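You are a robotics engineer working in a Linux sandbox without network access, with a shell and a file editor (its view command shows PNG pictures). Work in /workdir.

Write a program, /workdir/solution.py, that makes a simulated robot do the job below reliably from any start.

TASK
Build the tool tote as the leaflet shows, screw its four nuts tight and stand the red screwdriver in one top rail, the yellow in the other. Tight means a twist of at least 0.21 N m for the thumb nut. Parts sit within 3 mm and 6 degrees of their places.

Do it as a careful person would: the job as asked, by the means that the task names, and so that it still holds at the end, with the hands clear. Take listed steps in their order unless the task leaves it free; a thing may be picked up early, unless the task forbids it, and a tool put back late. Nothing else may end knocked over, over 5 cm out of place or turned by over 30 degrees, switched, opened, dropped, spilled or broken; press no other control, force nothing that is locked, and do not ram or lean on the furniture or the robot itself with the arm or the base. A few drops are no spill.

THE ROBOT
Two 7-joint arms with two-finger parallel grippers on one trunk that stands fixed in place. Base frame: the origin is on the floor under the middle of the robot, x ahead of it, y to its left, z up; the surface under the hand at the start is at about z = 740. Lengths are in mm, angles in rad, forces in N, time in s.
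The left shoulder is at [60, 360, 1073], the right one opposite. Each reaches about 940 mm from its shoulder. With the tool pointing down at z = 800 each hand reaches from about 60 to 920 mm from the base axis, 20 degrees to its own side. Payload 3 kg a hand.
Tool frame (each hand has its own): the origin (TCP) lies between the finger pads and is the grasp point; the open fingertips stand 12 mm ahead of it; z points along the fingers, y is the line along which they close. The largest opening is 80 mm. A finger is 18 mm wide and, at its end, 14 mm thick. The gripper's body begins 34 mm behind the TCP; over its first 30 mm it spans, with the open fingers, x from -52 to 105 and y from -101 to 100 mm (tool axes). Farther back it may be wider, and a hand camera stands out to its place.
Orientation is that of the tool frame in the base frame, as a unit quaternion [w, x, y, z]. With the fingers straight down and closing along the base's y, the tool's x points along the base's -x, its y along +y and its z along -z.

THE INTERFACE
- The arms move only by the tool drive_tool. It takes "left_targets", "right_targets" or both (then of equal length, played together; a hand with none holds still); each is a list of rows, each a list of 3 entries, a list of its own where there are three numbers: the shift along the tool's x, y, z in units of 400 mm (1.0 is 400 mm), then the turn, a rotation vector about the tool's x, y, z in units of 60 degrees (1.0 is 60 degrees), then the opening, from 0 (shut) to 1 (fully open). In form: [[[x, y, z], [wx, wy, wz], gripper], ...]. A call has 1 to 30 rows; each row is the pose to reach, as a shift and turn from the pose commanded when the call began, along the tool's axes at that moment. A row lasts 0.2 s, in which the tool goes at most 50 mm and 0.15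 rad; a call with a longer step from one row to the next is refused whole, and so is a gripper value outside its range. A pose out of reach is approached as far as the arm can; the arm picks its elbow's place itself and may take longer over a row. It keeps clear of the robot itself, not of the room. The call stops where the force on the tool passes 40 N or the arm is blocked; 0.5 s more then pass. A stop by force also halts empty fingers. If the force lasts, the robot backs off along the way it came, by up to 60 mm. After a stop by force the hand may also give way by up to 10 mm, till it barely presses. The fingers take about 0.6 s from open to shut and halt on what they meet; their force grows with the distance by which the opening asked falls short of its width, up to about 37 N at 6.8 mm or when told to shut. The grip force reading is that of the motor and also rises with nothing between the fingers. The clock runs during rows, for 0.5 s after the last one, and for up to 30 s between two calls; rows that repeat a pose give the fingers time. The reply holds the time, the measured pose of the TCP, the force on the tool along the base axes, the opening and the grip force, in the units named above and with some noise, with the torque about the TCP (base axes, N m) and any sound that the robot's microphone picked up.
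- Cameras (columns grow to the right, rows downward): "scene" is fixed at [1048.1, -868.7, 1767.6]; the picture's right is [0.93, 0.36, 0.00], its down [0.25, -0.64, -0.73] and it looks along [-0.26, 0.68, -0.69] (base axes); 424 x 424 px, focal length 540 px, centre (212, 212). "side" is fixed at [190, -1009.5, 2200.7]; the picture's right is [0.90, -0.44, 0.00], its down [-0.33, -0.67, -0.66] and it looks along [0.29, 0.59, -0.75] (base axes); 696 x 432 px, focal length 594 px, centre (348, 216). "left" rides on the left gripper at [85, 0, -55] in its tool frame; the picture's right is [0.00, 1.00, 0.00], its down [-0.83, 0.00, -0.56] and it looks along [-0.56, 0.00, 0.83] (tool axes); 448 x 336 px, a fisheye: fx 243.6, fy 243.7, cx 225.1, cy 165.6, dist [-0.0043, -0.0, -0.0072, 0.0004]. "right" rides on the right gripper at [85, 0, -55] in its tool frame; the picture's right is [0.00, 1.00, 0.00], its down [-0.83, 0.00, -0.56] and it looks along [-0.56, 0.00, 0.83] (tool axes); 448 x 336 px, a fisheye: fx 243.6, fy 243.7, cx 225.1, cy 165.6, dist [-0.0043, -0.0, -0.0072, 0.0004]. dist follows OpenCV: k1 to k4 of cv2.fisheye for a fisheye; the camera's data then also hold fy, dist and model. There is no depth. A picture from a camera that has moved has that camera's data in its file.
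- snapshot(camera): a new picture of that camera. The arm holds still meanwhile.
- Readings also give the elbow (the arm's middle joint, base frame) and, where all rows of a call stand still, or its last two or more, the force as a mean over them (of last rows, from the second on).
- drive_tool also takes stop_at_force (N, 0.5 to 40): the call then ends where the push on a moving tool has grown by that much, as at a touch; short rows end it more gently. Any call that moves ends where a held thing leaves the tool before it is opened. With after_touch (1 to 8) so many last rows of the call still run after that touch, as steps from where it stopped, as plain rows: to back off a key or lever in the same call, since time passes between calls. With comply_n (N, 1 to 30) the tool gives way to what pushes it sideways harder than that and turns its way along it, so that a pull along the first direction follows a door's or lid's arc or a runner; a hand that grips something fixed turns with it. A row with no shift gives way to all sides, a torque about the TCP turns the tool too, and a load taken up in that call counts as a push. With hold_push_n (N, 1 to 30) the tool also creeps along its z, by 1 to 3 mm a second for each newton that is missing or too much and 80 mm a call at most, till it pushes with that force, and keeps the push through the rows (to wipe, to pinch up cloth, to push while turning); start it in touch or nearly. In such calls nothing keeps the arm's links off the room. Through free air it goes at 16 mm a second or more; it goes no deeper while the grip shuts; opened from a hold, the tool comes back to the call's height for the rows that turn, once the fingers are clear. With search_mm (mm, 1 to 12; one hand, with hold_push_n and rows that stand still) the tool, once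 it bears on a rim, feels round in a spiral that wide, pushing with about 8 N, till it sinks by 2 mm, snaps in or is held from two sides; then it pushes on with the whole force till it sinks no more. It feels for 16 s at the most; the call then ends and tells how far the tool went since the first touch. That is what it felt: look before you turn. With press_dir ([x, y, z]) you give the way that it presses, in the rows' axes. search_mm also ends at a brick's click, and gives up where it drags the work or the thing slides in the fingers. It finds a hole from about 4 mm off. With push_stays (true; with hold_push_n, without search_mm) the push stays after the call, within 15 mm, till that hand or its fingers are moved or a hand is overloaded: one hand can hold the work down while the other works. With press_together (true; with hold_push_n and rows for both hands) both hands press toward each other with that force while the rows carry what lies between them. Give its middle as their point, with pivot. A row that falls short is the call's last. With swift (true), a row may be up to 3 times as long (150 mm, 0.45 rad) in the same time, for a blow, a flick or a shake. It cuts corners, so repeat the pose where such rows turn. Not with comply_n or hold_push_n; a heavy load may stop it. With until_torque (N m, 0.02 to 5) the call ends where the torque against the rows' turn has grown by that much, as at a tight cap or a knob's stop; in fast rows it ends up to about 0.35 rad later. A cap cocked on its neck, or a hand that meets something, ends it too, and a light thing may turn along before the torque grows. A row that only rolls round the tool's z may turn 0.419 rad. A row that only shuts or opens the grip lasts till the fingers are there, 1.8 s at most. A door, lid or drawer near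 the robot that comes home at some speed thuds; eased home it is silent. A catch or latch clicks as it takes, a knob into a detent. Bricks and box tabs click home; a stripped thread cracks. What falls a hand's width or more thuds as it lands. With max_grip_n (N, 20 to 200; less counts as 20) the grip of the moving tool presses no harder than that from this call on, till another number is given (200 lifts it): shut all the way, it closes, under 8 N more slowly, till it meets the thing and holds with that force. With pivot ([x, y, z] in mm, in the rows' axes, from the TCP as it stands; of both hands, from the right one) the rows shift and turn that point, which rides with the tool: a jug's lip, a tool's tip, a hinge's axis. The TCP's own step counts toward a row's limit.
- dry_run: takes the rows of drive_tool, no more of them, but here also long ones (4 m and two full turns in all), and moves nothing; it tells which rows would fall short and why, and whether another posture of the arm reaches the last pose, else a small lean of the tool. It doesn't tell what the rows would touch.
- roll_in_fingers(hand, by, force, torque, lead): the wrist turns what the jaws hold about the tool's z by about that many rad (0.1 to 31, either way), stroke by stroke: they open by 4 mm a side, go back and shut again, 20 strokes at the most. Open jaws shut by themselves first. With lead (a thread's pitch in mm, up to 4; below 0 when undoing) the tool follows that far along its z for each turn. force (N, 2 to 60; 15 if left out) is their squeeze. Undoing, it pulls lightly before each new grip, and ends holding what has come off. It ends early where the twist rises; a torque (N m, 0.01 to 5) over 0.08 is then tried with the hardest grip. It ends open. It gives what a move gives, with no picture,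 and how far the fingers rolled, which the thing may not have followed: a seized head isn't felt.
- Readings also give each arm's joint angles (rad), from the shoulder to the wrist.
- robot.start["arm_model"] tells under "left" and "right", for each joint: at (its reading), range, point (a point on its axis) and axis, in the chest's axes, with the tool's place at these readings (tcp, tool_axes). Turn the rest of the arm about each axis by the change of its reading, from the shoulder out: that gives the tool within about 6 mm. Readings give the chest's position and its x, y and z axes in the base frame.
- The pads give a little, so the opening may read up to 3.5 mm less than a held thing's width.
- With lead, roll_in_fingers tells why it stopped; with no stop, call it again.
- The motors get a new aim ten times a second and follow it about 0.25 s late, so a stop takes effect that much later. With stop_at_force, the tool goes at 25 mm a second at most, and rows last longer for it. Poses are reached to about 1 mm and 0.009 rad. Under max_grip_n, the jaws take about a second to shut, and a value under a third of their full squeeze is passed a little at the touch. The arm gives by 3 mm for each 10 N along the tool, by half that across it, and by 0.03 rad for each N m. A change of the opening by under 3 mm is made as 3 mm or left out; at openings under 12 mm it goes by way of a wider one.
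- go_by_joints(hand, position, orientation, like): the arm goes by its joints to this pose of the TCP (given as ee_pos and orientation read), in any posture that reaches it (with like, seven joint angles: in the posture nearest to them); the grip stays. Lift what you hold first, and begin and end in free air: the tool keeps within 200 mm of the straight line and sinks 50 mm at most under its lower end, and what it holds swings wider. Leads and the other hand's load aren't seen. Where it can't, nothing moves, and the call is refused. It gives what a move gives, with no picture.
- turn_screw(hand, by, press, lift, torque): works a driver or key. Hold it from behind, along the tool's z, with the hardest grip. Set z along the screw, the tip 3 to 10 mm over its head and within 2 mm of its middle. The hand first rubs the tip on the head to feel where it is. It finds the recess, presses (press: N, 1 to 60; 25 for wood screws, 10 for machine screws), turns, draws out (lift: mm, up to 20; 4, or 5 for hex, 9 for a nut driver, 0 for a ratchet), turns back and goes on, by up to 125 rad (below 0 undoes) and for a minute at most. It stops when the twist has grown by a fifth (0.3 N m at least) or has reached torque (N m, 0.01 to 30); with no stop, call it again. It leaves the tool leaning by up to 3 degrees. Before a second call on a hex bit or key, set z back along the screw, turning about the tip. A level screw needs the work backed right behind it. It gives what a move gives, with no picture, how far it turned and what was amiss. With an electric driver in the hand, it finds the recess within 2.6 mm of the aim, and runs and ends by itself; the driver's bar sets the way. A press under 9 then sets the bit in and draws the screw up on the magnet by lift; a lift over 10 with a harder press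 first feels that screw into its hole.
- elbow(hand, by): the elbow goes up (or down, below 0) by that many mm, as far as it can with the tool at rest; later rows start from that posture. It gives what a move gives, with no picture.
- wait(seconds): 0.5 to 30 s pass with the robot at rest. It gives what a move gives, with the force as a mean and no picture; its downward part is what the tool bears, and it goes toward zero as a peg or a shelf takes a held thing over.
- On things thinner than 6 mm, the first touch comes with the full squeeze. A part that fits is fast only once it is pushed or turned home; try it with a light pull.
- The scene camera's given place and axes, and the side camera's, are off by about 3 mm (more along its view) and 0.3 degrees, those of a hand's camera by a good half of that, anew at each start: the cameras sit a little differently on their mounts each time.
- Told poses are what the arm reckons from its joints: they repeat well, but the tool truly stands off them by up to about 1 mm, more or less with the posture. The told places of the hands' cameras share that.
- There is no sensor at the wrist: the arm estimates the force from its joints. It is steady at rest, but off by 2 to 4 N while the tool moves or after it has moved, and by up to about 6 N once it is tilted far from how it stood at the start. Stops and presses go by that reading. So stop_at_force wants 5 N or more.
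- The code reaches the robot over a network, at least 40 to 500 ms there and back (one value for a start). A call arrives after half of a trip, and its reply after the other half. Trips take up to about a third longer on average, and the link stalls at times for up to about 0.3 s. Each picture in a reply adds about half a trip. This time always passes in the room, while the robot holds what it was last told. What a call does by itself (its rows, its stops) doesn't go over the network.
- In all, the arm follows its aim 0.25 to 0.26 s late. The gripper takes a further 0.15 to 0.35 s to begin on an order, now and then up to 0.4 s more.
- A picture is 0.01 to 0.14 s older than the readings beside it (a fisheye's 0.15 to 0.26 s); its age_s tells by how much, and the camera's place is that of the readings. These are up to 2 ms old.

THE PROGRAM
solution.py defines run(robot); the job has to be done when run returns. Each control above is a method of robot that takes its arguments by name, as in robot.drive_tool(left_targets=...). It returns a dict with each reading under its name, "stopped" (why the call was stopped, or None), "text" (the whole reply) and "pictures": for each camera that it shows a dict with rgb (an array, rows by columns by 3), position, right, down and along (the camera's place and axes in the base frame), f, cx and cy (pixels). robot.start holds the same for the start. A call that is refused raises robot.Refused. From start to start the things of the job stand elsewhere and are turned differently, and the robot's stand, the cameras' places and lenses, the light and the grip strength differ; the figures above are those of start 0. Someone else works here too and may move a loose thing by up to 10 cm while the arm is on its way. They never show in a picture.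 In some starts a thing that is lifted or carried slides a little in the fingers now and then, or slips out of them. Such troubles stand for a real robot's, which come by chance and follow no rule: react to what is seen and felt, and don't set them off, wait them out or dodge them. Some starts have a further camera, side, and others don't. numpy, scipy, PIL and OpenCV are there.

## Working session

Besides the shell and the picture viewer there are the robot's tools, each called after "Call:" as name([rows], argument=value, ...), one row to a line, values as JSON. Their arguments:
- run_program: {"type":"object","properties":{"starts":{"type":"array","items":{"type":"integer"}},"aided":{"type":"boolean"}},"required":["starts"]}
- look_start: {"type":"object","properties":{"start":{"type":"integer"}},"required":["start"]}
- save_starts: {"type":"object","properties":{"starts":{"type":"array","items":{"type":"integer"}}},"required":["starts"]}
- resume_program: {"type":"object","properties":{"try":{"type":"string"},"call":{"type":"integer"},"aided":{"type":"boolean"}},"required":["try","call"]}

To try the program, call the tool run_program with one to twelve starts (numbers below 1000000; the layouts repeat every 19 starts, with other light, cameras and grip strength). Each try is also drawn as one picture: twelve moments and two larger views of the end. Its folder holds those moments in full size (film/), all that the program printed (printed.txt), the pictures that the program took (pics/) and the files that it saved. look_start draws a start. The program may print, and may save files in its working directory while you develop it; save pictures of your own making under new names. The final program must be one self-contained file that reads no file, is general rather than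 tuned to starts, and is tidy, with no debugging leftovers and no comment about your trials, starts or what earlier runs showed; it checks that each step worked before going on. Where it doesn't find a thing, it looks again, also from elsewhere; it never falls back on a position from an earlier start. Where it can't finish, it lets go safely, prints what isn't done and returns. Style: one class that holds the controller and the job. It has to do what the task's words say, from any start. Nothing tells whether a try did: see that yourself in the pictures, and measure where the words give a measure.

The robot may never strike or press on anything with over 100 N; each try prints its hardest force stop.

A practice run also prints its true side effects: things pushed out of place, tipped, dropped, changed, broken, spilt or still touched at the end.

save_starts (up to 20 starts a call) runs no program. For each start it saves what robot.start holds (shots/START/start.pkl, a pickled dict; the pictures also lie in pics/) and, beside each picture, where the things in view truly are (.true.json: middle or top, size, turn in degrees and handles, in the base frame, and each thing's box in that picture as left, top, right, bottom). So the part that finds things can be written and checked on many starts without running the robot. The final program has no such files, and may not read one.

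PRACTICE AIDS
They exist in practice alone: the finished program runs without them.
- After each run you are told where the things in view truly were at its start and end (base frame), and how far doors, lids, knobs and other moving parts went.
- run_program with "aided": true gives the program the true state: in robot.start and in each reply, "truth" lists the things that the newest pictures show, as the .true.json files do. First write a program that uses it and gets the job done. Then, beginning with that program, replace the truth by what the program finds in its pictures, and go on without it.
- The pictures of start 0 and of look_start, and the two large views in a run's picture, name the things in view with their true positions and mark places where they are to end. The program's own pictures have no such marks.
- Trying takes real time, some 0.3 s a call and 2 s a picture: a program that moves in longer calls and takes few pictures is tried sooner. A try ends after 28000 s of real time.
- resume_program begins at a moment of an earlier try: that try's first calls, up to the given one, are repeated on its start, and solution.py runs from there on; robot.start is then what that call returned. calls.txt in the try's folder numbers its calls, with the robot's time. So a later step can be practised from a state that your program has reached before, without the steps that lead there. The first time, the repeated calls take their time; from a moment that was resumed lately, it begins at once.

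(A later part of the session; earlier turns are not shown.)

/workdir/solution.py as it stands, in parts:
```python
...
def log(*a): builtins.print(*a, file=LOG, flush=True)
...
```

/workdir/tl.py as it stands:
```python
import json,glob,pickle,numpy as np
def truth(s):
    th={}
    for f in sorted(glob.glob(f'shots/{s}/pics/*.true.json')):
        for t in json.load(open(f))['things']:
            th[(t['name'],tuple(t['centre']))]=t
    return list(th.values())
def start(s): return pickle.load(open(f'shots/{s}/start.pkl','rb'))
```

Call:
run_program(starts=[13,3,15,11], aided=true)

```text
start 13: the program ran to its end; ended at 631 s after 366 calls; force stops 0; side effects: tote divider is still touched; picture: runs/012_start13/film.png
truly, at the start (base frame, mm): tote floor middle [722.0, 66.0, 793.0], turned -178.0 degrees; slotted corner post middle [842.0, -368.0, 777.0], turned -21.0 degrees; slotted corner post middle [861.0, -72.0, 777.0], turned 2.0 degrees; slotted corner post middle [590.0, -376.0, 777.0], turned -169.0 degrees; slotted corner post middle [782.0, -74.0, 777.0], turned -127.0 degrees; long side board middle [718.0, 339.0, 781.0], turned -94.0 degrees; short end board middle [588.0, 278.0, 781.0], turned -94.0 degrees; notched divider middle [650.0, 272.0, 783.0], turned -94.0 degrees; long side board middle [781.0, 335.0, 781.0], turned -94.0 degrees; short end board middle [597.0, 418.0, 781.0], turned -94.0 degrees; notched divider middle [660.0, 415.0, 783.0], turned -94.0 degrees; handle board middle [844.0, 331.0, 820.0], turned -94.0 degrees; top rail middle [784.0, -169.0, 745.0], turned 95.0 degrees; short screwdriver middle [927.0, -315.0, 812.0], turned -76.0 degrees; top rail middle [719.0, -301.0, 745.0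], turned 150.0 degrees; short screwdriver middle [906.0, -230.0, 812.0], turned -76.0 degrees
truly, at the end (base frame, mm): tote floor middle [642.0, -6.0, 793.0], turned -105.0 degrees; slotted corner post middle [615.0, 120.0, 791.0], turned -105.0 degrees; slotted corner post middle [731.0, 88.0, 791.0], turned 76.0 degrees; slotted corner post middle [554.0, -101.0, 791.0], turned -106.0 degrees; slotted corner post middle [670.0, -133.0, 791.0], turned -106.0 degrees; long side board middle [585.0, 10.0, 793.0], turned -106.0 degrees; short end board middle [673.0, 104.0, 793.0], turned -15.0 degrees; notched divider middle [635.0, -35.0, 791.0], turned -15.0 degrees; long side board middle [701.0, -23.0, 793.0], turned 74.0 degrees; short end board middle [611.0, -116.0, 793.0], turned -16.0 degrees; notched divider middle [653.0, 22.0, 802.0], turned -16.0 degrees; handle board middle [845.0, 329.0, 820.0], turned -94.0 degrees; top rail middle [732.0, -430.0, 745.0], turned 90.0 degrees; short screwdriver middle [927.0, -315.0, 812.0], turned -76.0 degrees; top rail middle [719.0, -301.0, 745.0], turned 150.0 degrees; short screwdriver middle [906.0, -230.0, 812.0], turned -76.0 degrees

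start 3: the program ran to its end; ended at 243 s after 143 calls; force stops 1, the hardest at 40 N; side effects: none; picture: runs/012_start3/film.png
truly, at the start (base frame, mm): tote floor middle [720.0, 44.0, 793.0], turned 175.0 degrees; slotted corner post middle [552.0, -130.0, 777.0], turned -17.0 degrees; slotted corner post middle [801.0, -295.0, 777.0], turned -92.0 degrees; slotted corner post middle [884.0, -86.0, 777.0], turned 32.0 degrees; slotted corner post middle [758.0, -88.0, 777.0], turned 106.0 degrees; long side board middle [722.0, 360.0, 781.0], turned -92.0 degrees; short end board middle [594.0, 294.0, 781.0], turned -92.0 degrees; notched divider middle [657.0, 290.0, 783.0], turned -92.0 degrees; long side board middle [785.0, 358.0, 781.0], turned -92.0 degrees; short end board middle [598.0, 434.0, 781.0], turned -92.0 degrees; notched divider middle [661.0, 434.0, 783.0], turned -92.0 degrees; handle board middle [848.0, 356.0, 820.0], turned -92.0 degrees; top rail middle [722.0, -150.0, 745.0], turned 91.0 degrees; short screwdriver middle [882.0, -384.0, 812.0], turned -92.0 degrees; top rail middle [746.0, -220.0, 745.0], turned -89.0 degrees; short screwdriver middle [886.0, -296.0, 812.0], turned -92.0 degrees
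truly, at the end (base frame, mm): tote floor middle [720.0, 44.0, 793.0], turned 175.0 degrees; slotted corner post middle [610.0, 113.0, 791.0], turned -5.0 degrees; slotted corner post middle [801.0, -295.0, 777.0], turned -92.0 degrees; slotted corner post middle [884.0, -86.0, 777.0], turned 32.0 degrees; slotted corner post middle [600.0, -6.0, 791.0], turned 85.0 degrees; long side board middle [722.0, 360.0, 781.0], turned -92.0 degrees; short end board middle [594.0, 294.0, 781.0], turned -92.0 degrees; notched divider middle [657.0, 290.0, 783.0], turned -92.0 degrees; long side board middle [785.0, 358.0, 781.0], turned -92.0 degrees; short end board middle [598.0, 434.0, 781.0], turned -92.0 degrees; notched divider middle [661.0, 434.0, 783.0], turned -92.0 degrees; handle board middle [848.0, 356.0, 820.0], turned -92.0 degrees; top rail middle [707.0, -149.0, 745.0], turned 91.0 degrees; short screwdriver middle [882.0, -384.0, 812.0], turned -92.0 degrees; top rail middle [746.0, -220.0, 745.0], turned -89.0 degrees; short screwdriver middle [886.0, -296.0, 812.0], turned -92.0 degrees

start 15: the program ran to its end; ended at 361 s after 285 calls; force stops 0; side effects: tote end is still touched; picture: runs/012_start15/film.png
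truly, at the start (base frame, mm): tote floor middle [705.0, 18.0, 793.0], turned -86.0 degrees; slotted corner post middle [761.0, -348.0, 777.0], turned -98.0 degrees; slotted corner post middle [580.0, -133.0, 777.0], turned -79.0 degrees; slotted corner post middle [864.0, -149.0, 777.0], turned -126.0 degrees; slotted corner post middle [672.0, -407.0, 777.0], turned -94.0 degrees; long side board middle [742.0, 342.0, 781.0], turned -78.0 degrees; short end board middle [634.0, 247.0, 781.0], turned -78.0 degrees; notched divider middle [696.0, 259.0, 783.0], turned -78.0 degrees; long side board middle [803.0, 356.0, 781.0], turned -78.0 degrees; short end board middle [604.0, 384.0, 781.0], turned -78.0 degrees; notched divider middle [665.0, 399.0, 783.0], turned -78.0 degrees; handle board middle [865.0, 369.0, 820.0], turned -78.0 degrees; top rail middle [735.0, -191.0, 745.0], turned 79.0 degrees; short screwdriver middle [929.0, -360.0, 812.0], turned -96.0 degrees; top rail middle [723.0, -282.0, 745.0], turned -89.0 degrees; short screwdriver middle [939.0, -272.0, 812.0], turned -96.0 degrees
truly, at the end (base frame, mm): tote floor middle [622.0, 13.0, 793.0], turned -85.0 degrees; slotted corner post middle [691.0, -96.0, 791.0], turned -85.0 degrees; slotted corner post middle [553.0, 123.0, 791.0], turned -86.0 degrees; slotted corner post middle [673.0, 132.0, 791.0], turned -85.0 degrees; slotted corner post middle [571.0, -105.0, 791.0], turned -85.0 degrees; long side board middle [742.0, 342.0, 781.0], turned -78.0 degrees; short end board middle [612.0, 127.0, 793.0], turned 5.0 degrees; notched divider middle [696.0, 259.0, 783.0], turned -78.0 degrees; long side board middle [804.0, 356.0, 781.0], turned -78.0 degrees; short end board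 middle [632.0, -100.0, 800.0], turned 4.0 degrees; notched divider middle [665.0, 400.0, 783.0], turned -78.0 degrees; handle board middle [865.0, 369.0, 820.0], turned -78.0 degrees; top rail middle [735.0, -191.0, 745.0], turned 79.0 degrees; short screwdriver middle [929.0, -360.0, 812.0], turned -96.0 degrees; top rail middle [723.0, -282.0, 745.0], turned -89.0 degrees; short screwdriver middle [939.0, -272.0, 812.0], turned -96.0 degrees

start 11: the program ran to its end; ended at 505 s after 295 calls; force stops 0; side effects: tote end is still touched; picture: runs/012_start11/film.png
truly, at the start (base frame, mm): tote floor middle [758.0, 44.0, 793.0], turned 176.0 degrees; slotted corner post middle [577.0, -143.0, 777.0], turned -82.0 degrees; slotted corner post middle [662.0, -325.0, 777.0], turned 31.0 degrees; slotted corner post middle [584.0, -85.0, 777.0], turned 176.0 degrees; slotted corner post middle [726.0, -328.0, 777.0], turned 35.0 degrees; long side board middle [718.0, 333.0, 781.0], turned -74.0 degrees; short end board middle [616.0, 231.0, 781.0], turned -74.0 degrees; notched divider middle [677.0, 246.0, 783.0], turned -74.0 degrees; long side board middle [779.0, 350.0, 781.0], turned -74.0 degrees; short end board middle [578.0, 366.0, 781.0], turned -74.0 degrees; notched divider middle [638.0, 385.0, 783.0], turned -74.0 degrees; handle board middle [839.0, 367.0, 820.0], turned -74.0 degrees; top rail middle [757.0, -140.0, 745.0], turned 109.0 degrees; short screwdriver middle [861.0, -343.0, 812.0], turned -114.0 degrees; top rail middle [711.0, -242.0, 745.0], turned -88.0 degrees; short screwdriver middle [896.0, -263.0, 812.0], turned -114.0 degrees
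truly, at the end (base frame, mm): tote floor middle [654.0, -27.0, 793.0], turned -107.0 degrees; slotted corner post middle [562.0, -118.0, 791.0], turned -17.0 degrees; slotted corner post middle [630.0, 101.0, 791.0], turned -18.0 degrees; slotted corner post middle [677.0, -154.0, 791.0], turned -106.0 degrees; slotted corner post middle [745.0, 65.0, 791.0], turned 73.0 degrees; long side board middle [718.0, 333.0, 781.0], turned -74.0 degrees; short end board middle [687.0, 83.0, 793.0], turned -18.0 degrees; notched divider middle [677.0, 246.0, 783.0], turned -74.0 degrees; long side board middle [779.0, 350.0, 781.0], turned -74.0 degrees; short end board middle [638.0, -143.0, 864.0], turned -19.0 degrees; notched divider middle [638.0, 385.0, 783.0], turned -74.0 degrees; handle board middle [839.0, 367.0, 820.0], turned -74.0 degrees; top rail middle [570.0, -290.0, 745.0], turned -180.0 degrees; short screwdriver middle [861.0, -343.0, 812.0], turned -114.0 degrees; top rail middle [711.0, -242.0, 745.0], turned -88.0 degrees; short screwdriver middle [896.0, -263.0, 812.0], turned -114.0 degrees
```

```bash
cd /workdir; grep -v '^  #' runs/012_start13/log.txt | cut -c1-150 | grep -v '^sight' | head -120
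```

```text
mount [-0.48 -0.41  2.42  0.01 -0.07 -0.03] [ 0.09 -0.43 -3.04 -0.03  0.02  0.01] floor [ 720.74   65.57  740.     -0.     -0.   -177.56]
== ck0 call 53 t=107.2 built 0 cpu 11
held [-0.93  0.24  0.1   0.07 -0.01  0.06] 0.87 [0.26 0.05 0.17 0.09 0.21 0.26]
tote [-1.5   0.21 -0.28  0.06  0.02 -0.14] 0.84 [0.17 0.16 0.26 0.09 0.12 0.07]
height post 0 0.6
tote [ 0.08  0.31  0.18  0.03 -0.07 -0.09] 0.67 [0.14 0.1  0.15 0.08 0.09 0.05]
seated post [-0.5   0.07 -0.54 -0.02  1.03  0.45] 0.85 [0.53 0.18 0.32 0.15 0.43 0.36]
== ck1 call 73 t=152.7 built 1 cpu 11
held [-2.32  0.31 -0.01 -0.12  0.19 -0.09] 0.86 [0.23 0.05 0.15 0.09 0.19 0.24]
tote [0.26 0.27 0.1  0.17 0.1  0.1 ] 0.85 [0.11 0.14 0.2  0.08 0.08 0.06]
height post 0 0.5
tote [-0.1   0.27 -0.19 -0.04 -0.07  0.11] 0.72 [0.1  0.1  0.13 0.08 0.06 0.05]
seated post [-0.42 -0.34 -0.19 -0.03  0.8  -0.56] 0.83 [0.55 0.17 0.34 0.15 0.46 0.34]
== ck2 call 92 t=185.1 built 2 cpu 12
held [-0.89  0.1   0.08 -0.25 -0.89 -0.01] 0.86 [0.29 0.1  0.29 0.29 0.33 0.18]
== ck3 call 108 t=217.2 built 2 cpu 15
tote [-5.65 11.49 -0.2   0.16 -0.17 -5.66] 0.8 [0.07 0.1  0.19 0.08 0.07 0.04]
== ck4 call 121 t=247.1 built 2 cpu 16
held [-0.33  0.3  -1.24  0.17  0.1   0.02] 0.86 [0.23 0.05 0.15 0.09 0.2  0.23]
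tote [ 0.51  0.34  0.15 -0.06 -0.11 -0.01] 0.86 [0.12 0.12 0.19 0.08 0.08 0.04]
height post 0 0.6
tote [-0.65 -0.37  0.29 -0.21  0.09  0.01] 0.81 [0.08 0.13 0.14 0.09 0.06 0.03]
seated post [-0.39 -0.17 -0.3   0.19  0.32 -0.29] 0.81 [0.54 0.19 0.32 0.16 0.44 0.32]
== ck5 call 142 t=282.2 built 3 cpu 16
held [ 0.47  0.32  0.56  0.14  0.22 -0.15] 0.87 [0.29 0.07 0.18 0.14 0.34 0.27]
== ck6 call 157 t=308.1 built 3 cpu 17
held [-0.25  0.3   0.28  0.29  0.26 -0.01] 0.9 [0.27 0.05 0.16 0.09 0.25 0.25]
tote [ 0.34 -0.01 -0.32  0.05  0.03  0.11] 0.82 [0.1  0.11 0.21 0.12 0.08 0.06]
height post 0 1.0
tote [-0.3  -0.1   0.25 -0.   -0.06 -0.  ] 0.74 [0.09 0.09 0.14 0.11 0.07 0.06]
seated post [-0.08  0.01 -0.03  0.18 -0.26  0.31] 0.86 [0.15 0.57 0.28 0.5  0.13 0.3 ]
== ck7 call 178 t=342.9 built 4 cpu 17
== ck8 call 178 t=342.9 built 4 cpu 17
held [-3.81  0.23  0.04  0.1  -0.1   0.  ] 0.82 [0.4  0.07 0.74 0.13 0.32 0.09]
tote [ 0.76 -1.01 -0.33  0.23  0.12  0.16] 0.8 [0.09 0.08 0.15 0.06 0.06 0.02]
height short 0 0.4
tote [-0.15 -0.24  0.06 -0.07  0.   -0.02] 0.74 [0.06 0.07 0.09 0.05 0.05 0.02]
seated short [ 0.   -0.14  0.1   0.38  0.21  0.1 ] 0.73 [1.   0.88 1.48 0.72 1.44 0.17]
== ck9 call 199 t=381.9 built 5 cpu 18
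held [-2.66  0.23 -0.43  0.04  0.55 -0.01] 0.81 [0.34 0.06 0.62 0.11 0.29 0.08]
tote [-0.71  0.01  0.04  0.15  0.08  0.07] 0.8 [0.09 0.09 0.16 0.07 0.06 0.03]
height short 0 0.2
tote [-0.15  0.4  -0.21  0.01  0.05  0.01] 0.71 [0.06 0.07 0.1  0.05 0.05 0.02]
seated short [ 0.18  0.18 -0.08 -0.39 -0.1   0.06] 0.83 [0.93 0.87 0.7  0.72 1.46 0.15]
== ck10 call 219 t=416.9 built 6 cpu 18
held [-1.97  0.22  0.59  0.04  0.46  0.02] 0.89 [0.25 0.06 0.57 0.09 0.29 0.06]
tote [ 0.7   0.27 -0.16 -0.08  0.03  0.02] 0.72 [0.07 0.09 0.13 0.07 0.05 0.03]
height long 0 0.7
tote [ 0.3   0.31  0.21 -0.09  0.14 -0.06] 0.68 [0.07 0.08 0.1  0.06 0.04 0.02]
seated long [-0.    0.11 -0.32 -0.32  1.39 -0.01] 0.92 [1.   0.88 1.19 0.72 0.98 0.05]
== ck11 call 240 t=451.4 built 7 cpu 19
== ck12 call 251 t=474.7 built 7 cpu 19
held [ 1.16  0.21  1.64  0.34 -0.42 -0.05] 0.9 [0.38 0.06 0.69 0.11 0.31 0.08]
tote [ 0.42 -1.27 -0.77 -0.34 -0.16  0.03] 0.64 [0.09 0.1  0.13 0.08 0.05 0.03]
height long 0 1.1
tote [ 0.01  0.09 -0.14 -0.01  0.08 -0.08] 0.58 [0.07 0.08 0.09 0.06 0.04 0.02]
seated long [ 0.   -0.06 -0.58  0.19 -1.17  0.29] 0.94 [1.   0.88 1.24 0.72 1.04 0.06]
== ck13 call 272 t=509.5 built 8 cpu 19
held [ 0.85  0.21 -0.47 -0.04  0.09  0.  ] 0.65 [0.56 0.07 0.4  0.12 0.38 0.14]
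tote [-1.11  0.69  0.75  0.14 -0.11  0.01] 0.69 [0.06 0.07 0.08 0.05 0.06 0.03]
height divider 0 1.9
tote [-0.11 -0.06  0.13 -0.05  0.04  0.01] 0.65 [0.06 0.06 0.06 0.04 0.05 0.03]
seated divider [-0.13  0.    1.23  0.01 -0.05 -0.31] 0.61 [0.87 0.88 0.58 0.69 0.36 0.12]
== ck14 call 292 t=541.8 built 9 cpu 20
held [ 2.94  0.18 -5.14  0.11 -1.69 -0.05] 0.77 [0.42 0.11 0.35 0.12 0.33 0.23]
tote [ 0.57  0.03 -0.77 -0.01 -0.14  0.04] 0.75 [0.05 0.07 0.07 0.05 0.05 0.03]
height divider 0 11.4
held [ 0.03  0.02 -0.27 -0.12  0.39  0.12] 0.52 [0.71 0.1  0.34 0.3  0.85 0.17]
tote [-0.04  0.23  0.93 -0.09  0.11  0.02] 0.61 [0.07 0.06 0.07 0.04 0.05 0.03]
height divider 1 10.9
held [ 0.02 -0.01 -0.1  -0.14  0.23 -0.01] 0.5 [0.63 0.11 0.34 0.31 0.51 0.17]
tote [-0.35 -0.3  -0.02 -0.01  0.   -0.  ] 0.62 [0.06 0.06 0.07 0.04 0.05 0.03]
height divider 2 9.9
held [-0.32  0.01 -0.12 -0.11  0.55 -0.02] 0.53 [0.62 0.11 0.33 0.29 0.49 0.17]
tote [ 0.27 -0.04 -0.12 -0.05 -0.07 -0.  ] 0.59 [0.06 0.06 0.07 0.04 0.05 0.03]
height divider 3 8.6
held [-0.47  0.04 -0.25 -0.09 -0.13 -0.05] 0.47 [0.73 0.11 0.33 0.33 0.81 0.17]
tote [-0.03 -0.04 -0.17  0.04  0.01 -0.02] 0.63 [0.06 0.06 0.07 0.04 0.05 0.03]
height divider 4 9.7
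held [ 0.04  0.02  0.18 -0.07  0.14  0.02] 0.48 [0.73 0.11 0.34 0.33 0.83 0.17]
tote [-0.18  0.35  0.35  0.06 -0.02  0.02] 0.64 [0.06 0.06 0.07 0.04 0.05 0.03]
height divider 5 9.7
held [ 0.28  0.    0.11 -0.06 -0.05  0.01] 0.53 [0.61 0.1  0.32 0.3  0.49 0.16]
tote [ 0.19 -0.33 -0.32 -0.05  0.05 -0.01] 0.64 [0.06 0.06 0.07 0.04 0.05 0.03]
height divider 6 9.5
held [-0.01  0.05 -0.1  -0.03  0.03 -0.08] 0.52 [0.63 0.1  0.33 0.31 0.46 0.16]
tote [ 0.1   0.39  0.27  0.   -0.07 -0.01] 0.61 [0.06 0.06 0.06 0.04 0.05 0.03]
height divider 7 9.8
Traceback (most recent call last):
  File "solution.py", line 1491, in run
    if not b.step(): break
           ~~~~~~^^
  File "solution.py", line 1442, in step
    self.put_in(move)
    ~~~~~~~~~~~^^^^^^
  File "solution.py", line 1265, in put_in
    raise Trouble(f"a {info.name} does not go into its place")
<run_path>.Trouble: a divider does not go into its place
```

```bash
cd /workdir; awk '/== ck13/,/height divider 2/' runs/012_start13/log.txt | cut -c1-210 | sed 's/  #/#/'
```

```text
== ck13 call 272 t=509.5 built 8 cpu 19
#273 t=513.8 drive l [14] p=[648.7, 294.4, 921.4] F=[0.0, -1.1, 1.5] T=[0.07, 0.09, 0.01] w=28.1 g=0.0 
#274 pic 85 left
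sight divider [ 0.76  0.24 -0.18  0.61 -0.    0.01] 0.73 [0.64 0.33 0.64 0.29 0.1  0.14]
#275 t=516.1 drive l [5] p=[648.4, 293.5, 856.1] F=[-0.3, -1.1, 1.6] T=[0.11, -0.08, 0.0] w=28.1 g=0.0 
#276 pic 86 left
sight divider [-0.28 -1.22  0.63 -0.7  -0.01  0.05] 0.7 [0.51 0.27 0.47 0.23 0.1  0.08]
#277 t=517.6 drive l [1] p=[647.3, 293.4, 839.4] F=[-2.2, -1.3, 1.0] T=[0.2, -0.22, -0.01] w=28.1 g=0.0 
#278 t=519.9 drive l [7, 10] p=[647.9, 294.2, 811.7] F=[1.0, 0.1, 1.9] T=[0.14, 0.1, -0.01] w=28.1 g=0.1 
#279 t=521.5 drive l [2] p=[648.3, 294.2, 811.9] F=[3.3, 0.6, 2.7] T=[0.1, 0.04, -0.05] w=6.0 g=39.0 
#280 t=522.8 drive l [3] p=[647.5, 294.1, 833.6] F=[-0.6, -1.4, 1.7] T=[0.26, -0.08, 0.0] w=6.0 g=39.2 
#281 t=527.4 drive l [18] p=[611.2, -29.7, 916.1] F=[-2.0, -0.8, 1.2] T=[0.17, 0.0, 0.03] w=6.0 g=39.1 
#282 pic 87 left
held [ 0.85  0.21 -0.47 -0.04  0.09  0.  ] 0.65 [0.56 0.07 0.4  0.12 0.38 0.14]
tote [-1.11  0.69  0.75  0.14 -0.11  0.01] 0.69 [0.06 0.07 0.08 0.05 0.06 0.03]
#283 t=529.4 drive l [3] p=[613.5, -29.0, 895.9] F=[-0.1, -1.7, 0.8] T=[0.37, 0.05, -0.03] w=6.0 g=39.2 
#284 t=530.6 drive l [2] p=[613.3, -29.0, 897.2] F=[-1.1, -0.6, 1.0] T=[0.17, -0.05, -0.04] w=6.0 g=38.5 
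#285 t=531.8 drive l [2] p=[614.6, -28.3, 896.4] F=[-0.9, -0.1, 1.8] T=[0.18, -0.16, -0.34] w=6.0 g=38.6 
#286 t=533.0 drive l [2] p=[614.6, -28.3, 896.5] F=[-0.8, -0.1, 1.8] T=[0.21, -0.15, -0.36] w=6.0 g=38.7 
#287 pic 88 left
#288 t=537.9 drive l [17, 8] p=[614.3, -28.5, 819.9] F=[-1.0, -2.3, 0.8] T=[0.3, 0.04, 0.07] w=6.0 g=39.0 stopped in row 17 (left hand): the force on the tool changed by as much as was asked; the commanded po
height divider 0 1.9
#289 pic 89 left
#290 t=540.0 drive l [2] p=[614.3, -28.5, 819.8] F=[-1.0, -2.3, 0.2] T=[0.29, 0.03, 0.05] w=17.9 g=0.1 
#291 t=541.8 drive l [5] p=[613.9, -28.4, 864.5] F=[-0.8, -2.5, 0.4] T=[0.33, 0.11, -0.17] w=17.9 g=0.1 
#292 pic 90 left
tote [-0.11 -0.06  0.13 -0.05  0.04  0.01] 0.65 [0.06 0.06 0.06 0.04 0.05 0.03]
seated divider [-0.13  0.    1.23  0.01 -0.05 -0.31] 0.61 [0.87 0.88 0.58 0.69 0.36 0.12]
== ck14 call 292 t=541.8 built 9 cpu 20
#293 t=547.2 drive l [20] p=[660.1, 437.9, 921.0] F=[-1.5, 0.8, -0.6] T=[0.05, -0.1, -0.12] w=28.1 g=0.0 
#294 pic 91 left
sight divider [ 0.05  4.82 -0.04  0.69  0.   -0.74] 0.49 [1.02 0.46 0.67 0.39 0.1  0.15]
#295 t=549.5 drive l [5] p=[662.9, 437.2, 855.9] F=[-0.2, -0.9, 0.7] T=[0.31, 0.09, -0.09] w=28.1 g=0.0 
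#296 pic 92 left
sight divider [-0.22  0.21 -0.08  0.   -0.    0.32] 0.47 [0.76 0.52 0.66 0.44 0.1  0.14]
#297 t=551.1 drive l [1] p=[664.1, 437.8, 838.7] F=[-0.4, -1.2, 1.0] T=[0.25, 0.0, -0.03] w=28.1 g=0.1 
#298 t=553.4 drive l [7, 10] p=[664.3, 437.8, 811.0] F=[-0.2, -0.8, 0.6] T=[0.14, 0.05, 0.04] w=28.1 g=0.1 
#299 t=555.1 drive l [2] p=[664.2, 437.8, 811.0] F=[-1.5, 0.1, 1.4] T=[0.14, -0.24, -0.01] w=6.0 g=38.9 
#300 t=556.5 drive l [3] p=[664.1, 437.9, 832.5] F=[-1.4, -0.7, 1.0] T=[0.23, 0.01, -0.14] w=6.0 g=39.0 
#301 t=561.1 drive l [19] p=[628.1, 30.0, 917.6] F=[-0.3, -0.8, 1.8] T=[0.29, 0.07, -0.08] w=6.0 g=39.1 
#302 pic 93 left
held [ 2.94  0.18 -5.14  0.11 -1.69 -0.05] 0.77 [0.42 0.11 0.35 0.12 0.33 0.23]
tote [ 0.57  0.03 -0.77 -0.01 -0.14  0.04] 0.75 [0.05 0.07 0.07 0.05 0.05 0.03]
#303 t=563.1 drive l [3] p=[631.0, 28.0, 891.9] F=[-2.0, 0.1, 0.4] T=[0.11, -0.17, 0.01] w=6.0 g=39.2 
#304 t=564.3 drive l [2] p=[631.1, 28.3, 891.8] F=[-1.5, -0.4, -0.4] T=[0.23, -0.21, 0.01] w=6.0 g=39.4 
#305 t=565.6 drive l [2] p=[632.1, 28.6, 891.8] F=[-0.7, -1.9, 1.5] T=[0.15, -0.1, -0.05] w=6.0 g=39.4 
#306 t=566.8 drive l [2] p=[632.2, 29.0, 891.8] F=[-0.6, -1.0, 0.0] T=[0.13, -0.01, -0.11] w=6.0 g=38.9 
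#307 pic 94 left
#308 t=571.2 drive l [17, 8] p=[631.6, 28.2, 824.1] F=[-2.1, -1.0, 3.1] T=[0.27, 0.05, -0.07] w=6.0 g=39.2 stopped in row 16 (left hand): the force on the tool changed by as much as was asked; the commanded p
height divider 0 11.4
#309 pic 95 left
#310 t=573.3 drive l [4] p=[631.2, 28.5, 830.9] F=[-1.0, -1.0, -1.8] T=[0.12, -0.15, -0.27] w=6.0 g=39.6 
#311 pic 96 left
held [ 0.03  0.02 -0.27 -0.12  0.39  0.12] 0.52 [0.71 0.1  0.34 0.3  0.85 0.17]
tote [-0.04  0.23  0.93 -0.09  0.11  0.02] 0.61 [0.07 0.06 0.07 0.04 0.05 0.03]
#312 t=575.1 drive l [2] p=[631.4, 28.4, 830.1] F=[-0.5, 0.3, -1.1] T=[0.06, -0.04, -0.03] w=6.0 g=39.0 
#313 t=576.3 drive l [2] p=[631.8, 28.7, 829.9] F=[-0.3, 0.0, 1.2] T=[0.17, -0.07, -0.05] w=6.0 g=39.2 
#314 t=577.5 drive l [2] p=[631.7, 28.6, 829.7] F=[0.0, -0.3, 1.0] T=[0.18, -0.03, -0.07] w=6.0 g=39.1 
#315 t=578.7 drive l [2] p=[631.6, 28.1, 829.2] F=[-2.9, 2.1, 2.0] T=[-0.04, 0.09, -0.03] w=6.0 g=39.0 
#316 pic 97 left
#317 t=580.7 drive l [5, 8] p=[631.6, 28.1, 824.3] F=[-3.9, -0.3, 0.5] T=[0.15, -0.31, -0.09] w=6.0 g=39.1 stopped in row 3 (left hand): the force on the tool changed by as much as was asked; the commanded po
height divider 1 10.9
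#318 pic 98 left
#319 t=582.7 drive l [4] p=[631.6, 28.6, 831.0] F=[0.4, 0.3, 0.0] T=[0.11, 0.14, -0.19] w=6.0 g=38.5 
#320 pic 99 left
held [ 0.02 -0.01 -0.1  -0.14  0.23 -0.01] 0.5 [0.63 0.11 0.34 0.31 0.51 0.17]
tote [-0.35 -0.3  -0.02 -0.01  0.   -0.  ] 0.62 [0.06 0.06 0.07 0.04 0.05 0.03]
#321 t=584.5 drive l [2] p=[632.0, 28.6, 829.6] F=[-2.4, 0.8, 1.8] T=[0.05, 0.11, -0.3] w=6.0 g=38.7 
#322 pic 100 left
#323 t=586.3 drive l [4, 8] p=[632.0, 29.4, 823.4] F=[-1.0, -0.1, 2.7] T=[0.1, -0.19, 0.07] w=6.0 g=38.5 stopped in row 3 (left hand): the force on the tool changed by as much as was asked; the commanded pose
height divider 2 9.9
```

```bash
cd /workdir; sed -n '/#308 /p' runs/012_start13/log.txt | cut -c130-; python off.py 12 13 1.5 3 91 92 93 94 95 90
```

```text
eft hand): the force on the tool changed by as much as was asked; the commanded pose now lies on the row's line, as far along as the tool got stopped in row 16 (left hand): the force on the tool changed by as much as was asked; the commanded pose now lies on the row's line, as far along as the tool got
```

View /workdir/v/a.png

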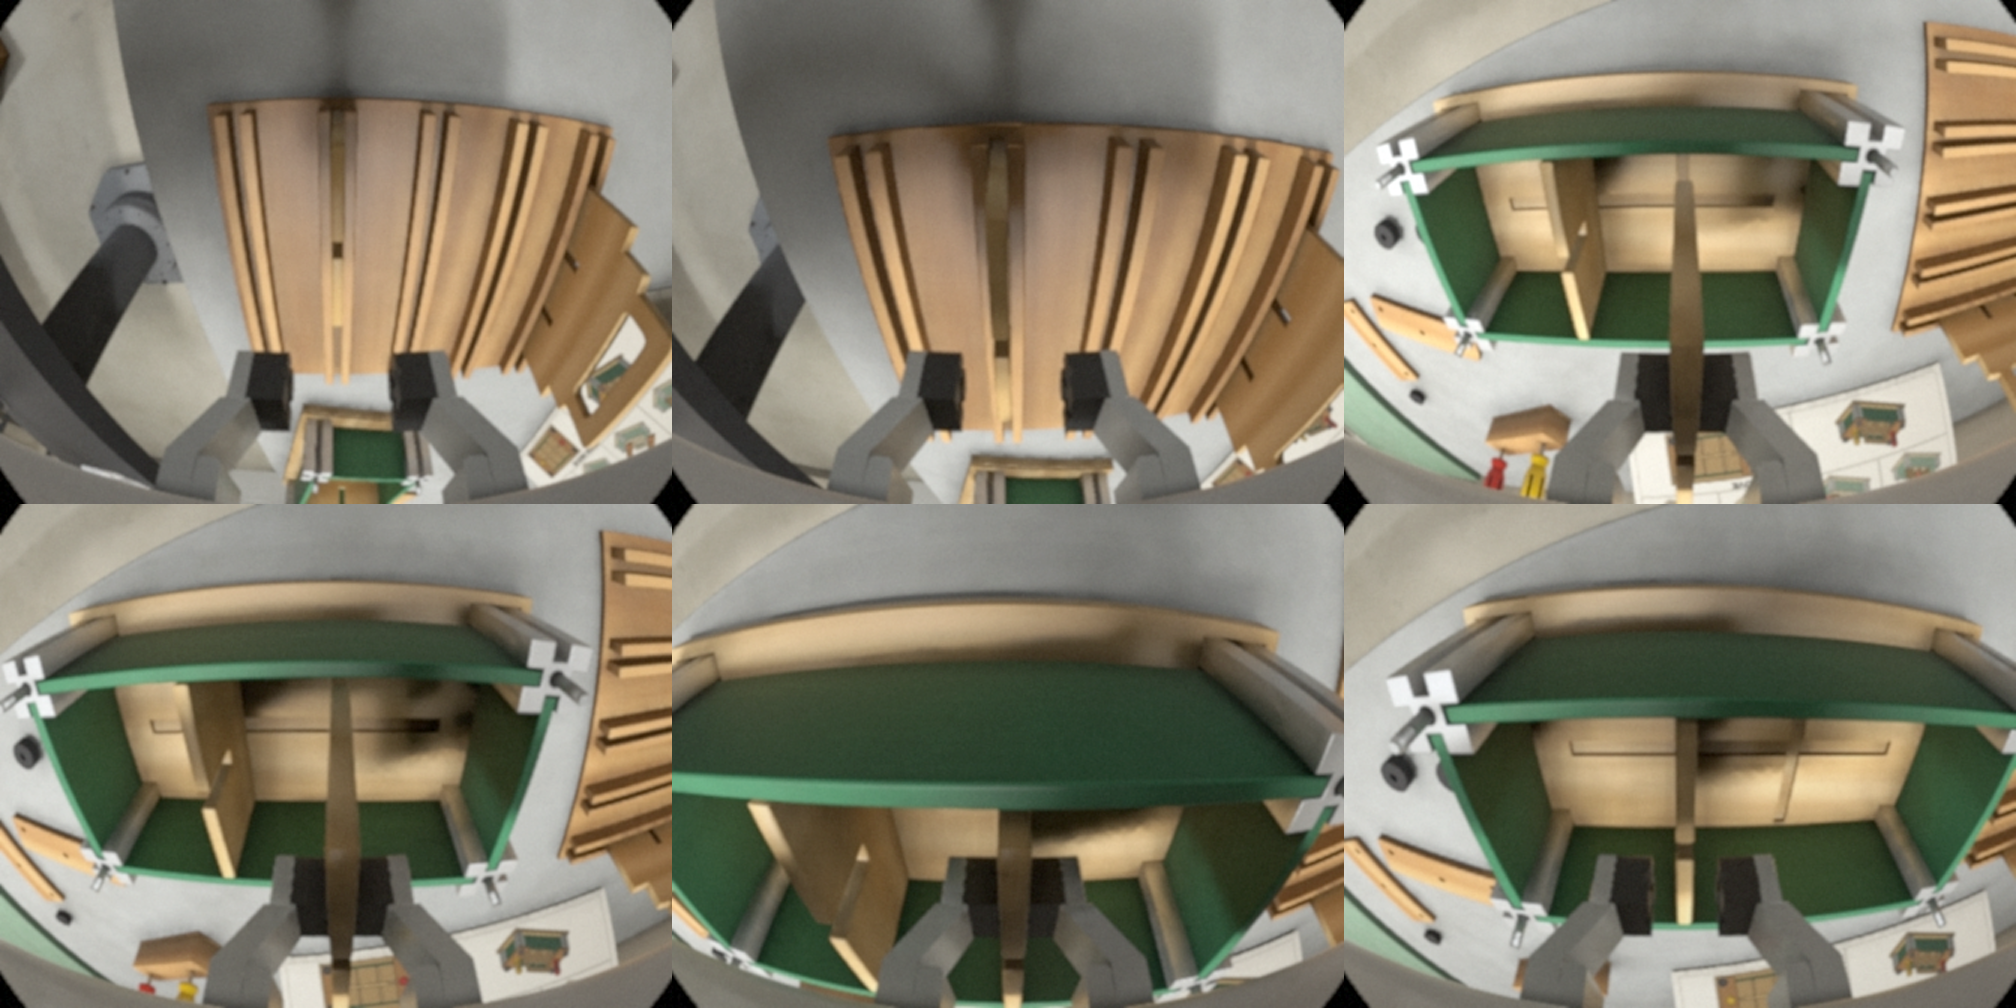

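```bash
cd /workdir; cat > lg.sh <<'E'
#!/bin/bash
# lg.sh RUN START FROM_PATTERN [NLINES] : compact log
f=$(printf 'runs/%03d_start%d/log.txt' $1 $2)
grep -A${4:-40} -m1 -- "$3" $f | sed -e 's/  #/#/' -e 's/ drive / /' -e 's/stopped in row \([0-9]*\) (\w* hand): the force on the tool changed by as much.*/STOP r\1/' -e 's/ T=\[[^]]*\]//' -e 's/, /,/g' | cut -c1-${5:-170}
E
chmod +x lg.sh; for s in 15 11; do grep -v '^  #' runs/012_start$s/log.txt | grep -E 'mount|^held|height|sight (sh|lo)' | cut -c1-100 | head -34; done; tail -22 runs/012_start3/log.txt | cut -c1-330
```

```text
mount [ 0.06 -0.04 -2.61  0.03  0.06  0.04] [-0.1   1.65  1.11 -0.02 -0.11 -0.08] floor [705.91  17.
held [0.06 0.14 0.26 0.13 0.16 0.11] 0.82 [0.27 0.05 0.17 0.09 0.24 0.26]
height post 0 0.3
held [-0.02  0.18 -1.03 -0.16  0.44  0.24] 0.84 [0.21 0.05 0.13 0.09 0.18 0.24]
height post 0 -0.5
held [ 0.01  0.18  0.    0.01 -0.18  0.1 ] 0.8 [0.23 0.05 0.15 0.09 0.19 0.25]
height post 0 0.6
held [-0.7   0.15  0.21 -0.35  0.05  0.24] 0.83 [0.23 0.06 0.16 0.12 0.25 0.26]
height post 0 0.3
sight short [-6.58 -1.23  0.09 -1.06 -0.    0.17] 0.62 [1.82 0.65 0.7  0.53 0.1  0.18]
sight short [-0.32  0.92  0.09  0.22 -0.   -0.7 ] 0.64 [1.23 0.36 0.63 0.31 0.1  0.11]
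held [-4.84  0.17 -0.2  -0.13 -0.91  0.21] 0.92 [0.42 0.07 0.75 0.11 0.31 0.09]
height short 0 2.6
held [ 0.17  0.14 -0.11 -0.    0.18 -0.13] 0.41 [0.79 0.1  0.71 0.29 0.86 0.15]
height short 1 2.4
held [-1.47  0.07 -0.51 -0.16  0.75  0.01] 0.4 [0.62 0.1  0.7  0.24 0.78 0.16]
height short 2 2.2
held [ 0.46 -0.12  0.44  0.12 -0.22 -0.05] 0.41 [0.62 0.09 0.68 0.31 0.77 0.13]
height short 3 2.5
held [ 0.06 -0.06  0.07  0.15  0.23  0.04] 0.51 [0.53 0.09 0.67 0.26 0.64 0.13]
height short 4 2.1
held [-0.01  0.09 -0.06 -0.29  0.06  0.18] 0.35 [0.89 0.11 0.81 0.31 0.94 0.17]
height short 5 1.8
sight short [-10.82   0.23   0.09   0.07  -0.01   0.52] 0.63 [1.27 0.89 0.68 0.75 0.1  0.15]
sight short [-0.92  0.72  0.3   0.79 -0.   -0.41] 0.78 [0.95 0.35 0.65 0.3  0.1  0.11]
held [-10.16   0.14  -3.06   0.08  -0.78   0.16] 0.86 [0.5  0.1  0.82 0.11 0.36 0.13]
height short 0 3.1
held [ 0.13 -0.39  0.52  0.19 -0.07 -0.28] 0.44 [0.6  0.09 0.68 0.28 0.69 0.16]
height short 1 2.9
held [ 0.24  0.16 -0.02  0.06  0.25  0.48] 0.38 [0.69 0.1  0.69 0.29 0.79 0.17]
height short 2 3.0
held [ 0.18  0.01 -0.09 -0.17  0.18  0.34] 0.38 [0.6  0.11 0.68 0.31 0.69 0.16]
height short 3 2.9
held [-0.28 -0.07 -0.35  0.08  0.4  -0.05] 0.4 [0.61 0.1  0.66 0.31 0.68 0.16]
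mount [ 1.65  1.72  0.14 -0.15  0.13  0.06] [-1.35  0.47 -0.94  0.01 -0.01  0.02] floor [757.95  45.
held [-0.15  0.09  0.18  0.32  0.3   0.16] 0.8 [0.24 0.05 0.16 0.09 0.21 0.26]
height post 0 91.8
held [ 0.02 -0.01 -0.04  0.01  0.13  0.1 ] 0.8 [0.22 0.06 0.15 0.09 0.2  0.27]
height post 1 0.9
held [-0.66  0.12 -0.63  0.11 -0.05  0.13] 0.85 [0.2  0.04 0.13 0.08 0.18 0.23]
height post 0 0.2
held [ 1.63 -0.   -0.87 -0.11 -0.01 -0.05] 0.86 [0.09 0.1  0.1  0.25 0.11 0.09]
held [-2.35 -0.02  0.32 -0.04  0.23  0.01] 0.67 [0.79 0.27 0.57 0.34 0.4  0.39]
held [-0.03  0.12  0.48 -0.07  0.16  0.33] 0.85 [0.23 0.06 0.16 0.08 0.2  0.27]
height post 0 1.1
held [-0.03  0.15 -0.78  0.31  0.68  0.14] 0.81 [0.21 0.05 0.14 0.09 0.2  0.24]
height post 0 0.1
sight short [-0.59 -0.49 -0.05 -0.4   0.    0.38] 0.73 [0.77 0.48 0.67 0.41 0.1  0.14]
sight short [-0.25  1.12  0.33  1.1   0.   -0.32] 0.85 [0.69 0.3  0.49 0.25 0.1  0.09]
held [0.44 0.3  4.07 0.07 0.02 0.14] 0.94 [0.33 0.07 0.75 0.11 0.3  0.1 ]
height short 0 2.3
held [-0.37 -0.04  0.02 -0.35 -0.96 -0.05] 0.5 [0.35 0.08 0.71 0.21 0.26 0.12]
height short 1 1.8
sight short [-10.     0.62   0.07   0.15  -0.01   0.63] 0.78 [0.39 0.43 0.68 0.38 0.1  0.12]
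sight short [-1.2  -0.37  0.37 -0.22 -0.01 -0.44] 0.79 [0.88 0.39 0.65 0.32 0.1  0.1 ]
held [-10.94   0.24   2.96   0.17  -0.2    0.16] 0.96 [0.51 0.1  0.9  0.11 0.37 0.12]
height short 0 39.8
held [-0.2   0.05 -0.05 -0.18 -0.17 -0.59] 0.39 [0.82 0.1  0.91 0.25 0.92 0.17]
height short 1 44.2
held [-0.32 -0.05 -0.55  0.57  0.5  -0.27] 0.41 [0.51 0.09 0.79 0.21 0.33 0.15]
height short 2 47.9
held [ 0.46  0.05  0.09 -0.14  0.16  0.07] 0.41 [0.61 0.09 0.86 0.18 0.58 0.15]
height short 3 47.3
held [-0.04 -0.02 -0.25  0.26 -0.26 -0.02] 0.41 [0.67 0.09 0.89 0.16 0.74 0.15]
height short 4 48.6
held [ 0.97  0.03  0.23 -0.22  0.66  0.04] 0.44 [0.66 0.09 0.89 0.19 0.71 0.15]
height short 5 48.7
held [ 1.1   0.04  0.26 -0.67  0.82 -0.05] 0.51 [0.53 0.07 0.8  0.15 0.49 0.11]
  #140 pic 56 right
sight rail [ 0.73 -0.13  0.47 -0.    0.02  0.04] 0.82 [0.28 0.07 0.21 0.1  0.08 0.09]
  #141 t=240.4 drive r [1] p=[645.0, -150.6, 776.6] F=[1.0, -0.4, 0.3] T=[0.02, 0.23, 0.13] w=73.7 g=0.0 
  #142 t=242.4 drive r [7, 10] p=[645.0, -150.2, 751.4] F=[0.9, 0.6, 5.6] T=[-0.16, 0.46, 0.05] w=73.7 g=0.0 
  #143 t=243.3 drive r [2] p=[645.6, -150.3, 751.5] F=[0.7, 0.5, 0.5] T=[-0.14, 0.35, 0.03] w=69.1 g=0.0 stopped in row 1 (right hand): the force on the tool passed its limit at 40 N (the readings are from after the stop); the commanded pose is now the measured one stops so far: 1, the hardest at 40 N stopped in row 1 (right han
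~~~~~~~^^^^^^^^^^^^^^^^^
  File "solution.py", line 1236, in put_aside
    self.pick(move)
    ~~~~~~~~~^^^^^^
  File "solution.py", line 1209, in pick
    self.take_hold(hand, part, move.grasp)
    ~~~~~~~~~~~~~~^^^^^^^^^^^^^^^^^^^^^^^^
  File "solution.py", line 1203, in take_hold
    if not info.width - 4.5 < self.grip(hand, 0) < info.width + 2.5:
                              ~~~~~~~~~^^^^^^^^^
  File "solution.py", line 781, in grip
    self.drive(hand, [self.aim[hand]] * 2)
    ~~~~~~~~~~^^^^^^^^^^^^^^^^^^^^^^^^^^^^
  File "solution.py", line 766, in drive
    raise Trouble(f"the {hand} arm did not get where it was sent")
<run_path>.Trouble: the right arm did not get where it was sent
```

```bash
cd /workdir; ./lg.sh 12 3 '== ck2' 70 150 | grep -v pic | cut -c1-150 | tail -48; python off.py 12 3 1.5 3 51 52 53 54 55 56
```

```text
== ck2 call 124 t=215.6 built 2 cpu 27
#125 t=221.4 r [20] p=[719.2,-149.5,872.4] F=[1.6,-1.0,-0.1] w=73.7 g=0.1 
#126 t=222.2 r [1] p=[719.3,-149.7,872.6] F=[1.6,-1.0,0.0] w=73.7 g=0.0 
sight rail [ 0.89  0.15 -0.74  0.    0.02 -0.01] 0.87 [0.12 0.13 0.29 0.1  0.1  0.1 ]
#128 t=224.0 r [5] p=[720.1,-150.5,807.0] F=[1.9,-1.1,1.1] w=73.7 g=0.0 
sight rail [-0.23 -0.39  0.95  0.05  0.05  0.13] 0.79 [0.1  0.12 0.15 0.09 0.09 0.09]
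#130 t=225.2 r [2] p=[720.3,-150.3,768.8] F=[1.4,-1.1,1.3] w=73.7 g=0.1 
#131 t=226.8 r [3,5] p=[720.3,-150.7,761.2] F=[1.5,-0.7,1.4] w=73.7 g=0.7 STOP r3
#132 t=228.8 r [7,8,[-0.0042330455622538775,-0.0014443567561187615,0.9999899975293899]] p=[691.5,-150.6,761.3] F=[4.8,-0.6,8.2] w=73.4 g=0.1 
#133 t=229.8 r [2] p=[689.4,-150.6,766.1] F=[0.5,-1.1,-0.1] w=73.7 g=0.1 
#134 t=231.2 r [4] p=[689.9,-150.6,826.0] F=[1.8,-1.4,-0.1] w=73.7 g=0.1 
sight rail [13.61  1.47 -0.24 -0.03  0.01  0.16] 0.9 [0.1  0.12 0.2  0.1  0.09 0.09]
== ck3 call 135 t=231.2 built 2 cpu 28
#136 t=236.8 r [20] p=[643.7,-149.9,858.5] F=[2.1,-0.3,0.2] w=73.7 g=0.1 
#137 t=237.6 r [1] p=[643.7,-149.9,858.6] F=[2.1,-0.3,0.3] w=73.7 g=0.1 
sight rail [ 0.81 -0.6  -0.58 -0.    0.    0.01] 0.89 [0.26 0.09 0.33 0.1  0.09 0.11]
#139 t=239.4 r [5] p=[644.0,-150.9,792.5] F=[2.3,-0.5,0.0] w=73.7 g=0.1 
sight rail [ 0.73 -0.13  0.47 -0.    0.02  0.04] 0.82 [0.28 0.07 0.21 0.1  0.08 0.09]
#141 t=240.4 r [1] p=[645.0,-150.6,776.6] F=[1.0,-0.4,0.3] w=73.7 g=0.0 
#142 t=242.4 r [7,10] p=[645.0,-150.2,751.4] F=[0.9,0.6,5.6] w=73.7 g=0.0 
#143 t=243.3 r [2] p=[645.6,-150.3,751.5] F=[0.7,0.5,0.5] w=69.1 g=0.0 stopped in row 1 (right hand): the force on the tool passed its limit at 40 N (
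~~~~~~~^^^^^^^^^^^^^^^^^
  File "solution.py",line 1236,in put_aside
    ~~~~~~~~~^^^^^^
    self.take_hold(hand,part,move.grasp)
    ~~~~~~~~~~~~~~^^^^^^^^^^^^^^^^^^^^^^^^
  File "solution.py",line 1203,in take_hold
    if not info.width - 4.5 < self.grip(hand,0) < info.width + 2.5:
                              ~~~~~~~~~^^^^^^^^^
  File "solution.py",line 781,in grip
    self.drive(hand,[self.aim[hand]] * 2)
    ~~~~~~~~~~^^^^^^^^^^^^^^^^^^^^^^^^^^^^
  File "solution.py",line 766,in drive
    raise Trouble(f"the {hand} arm did not get where it was sent")
<run_path>.Trouble: the right arm did not get where it was sent
```

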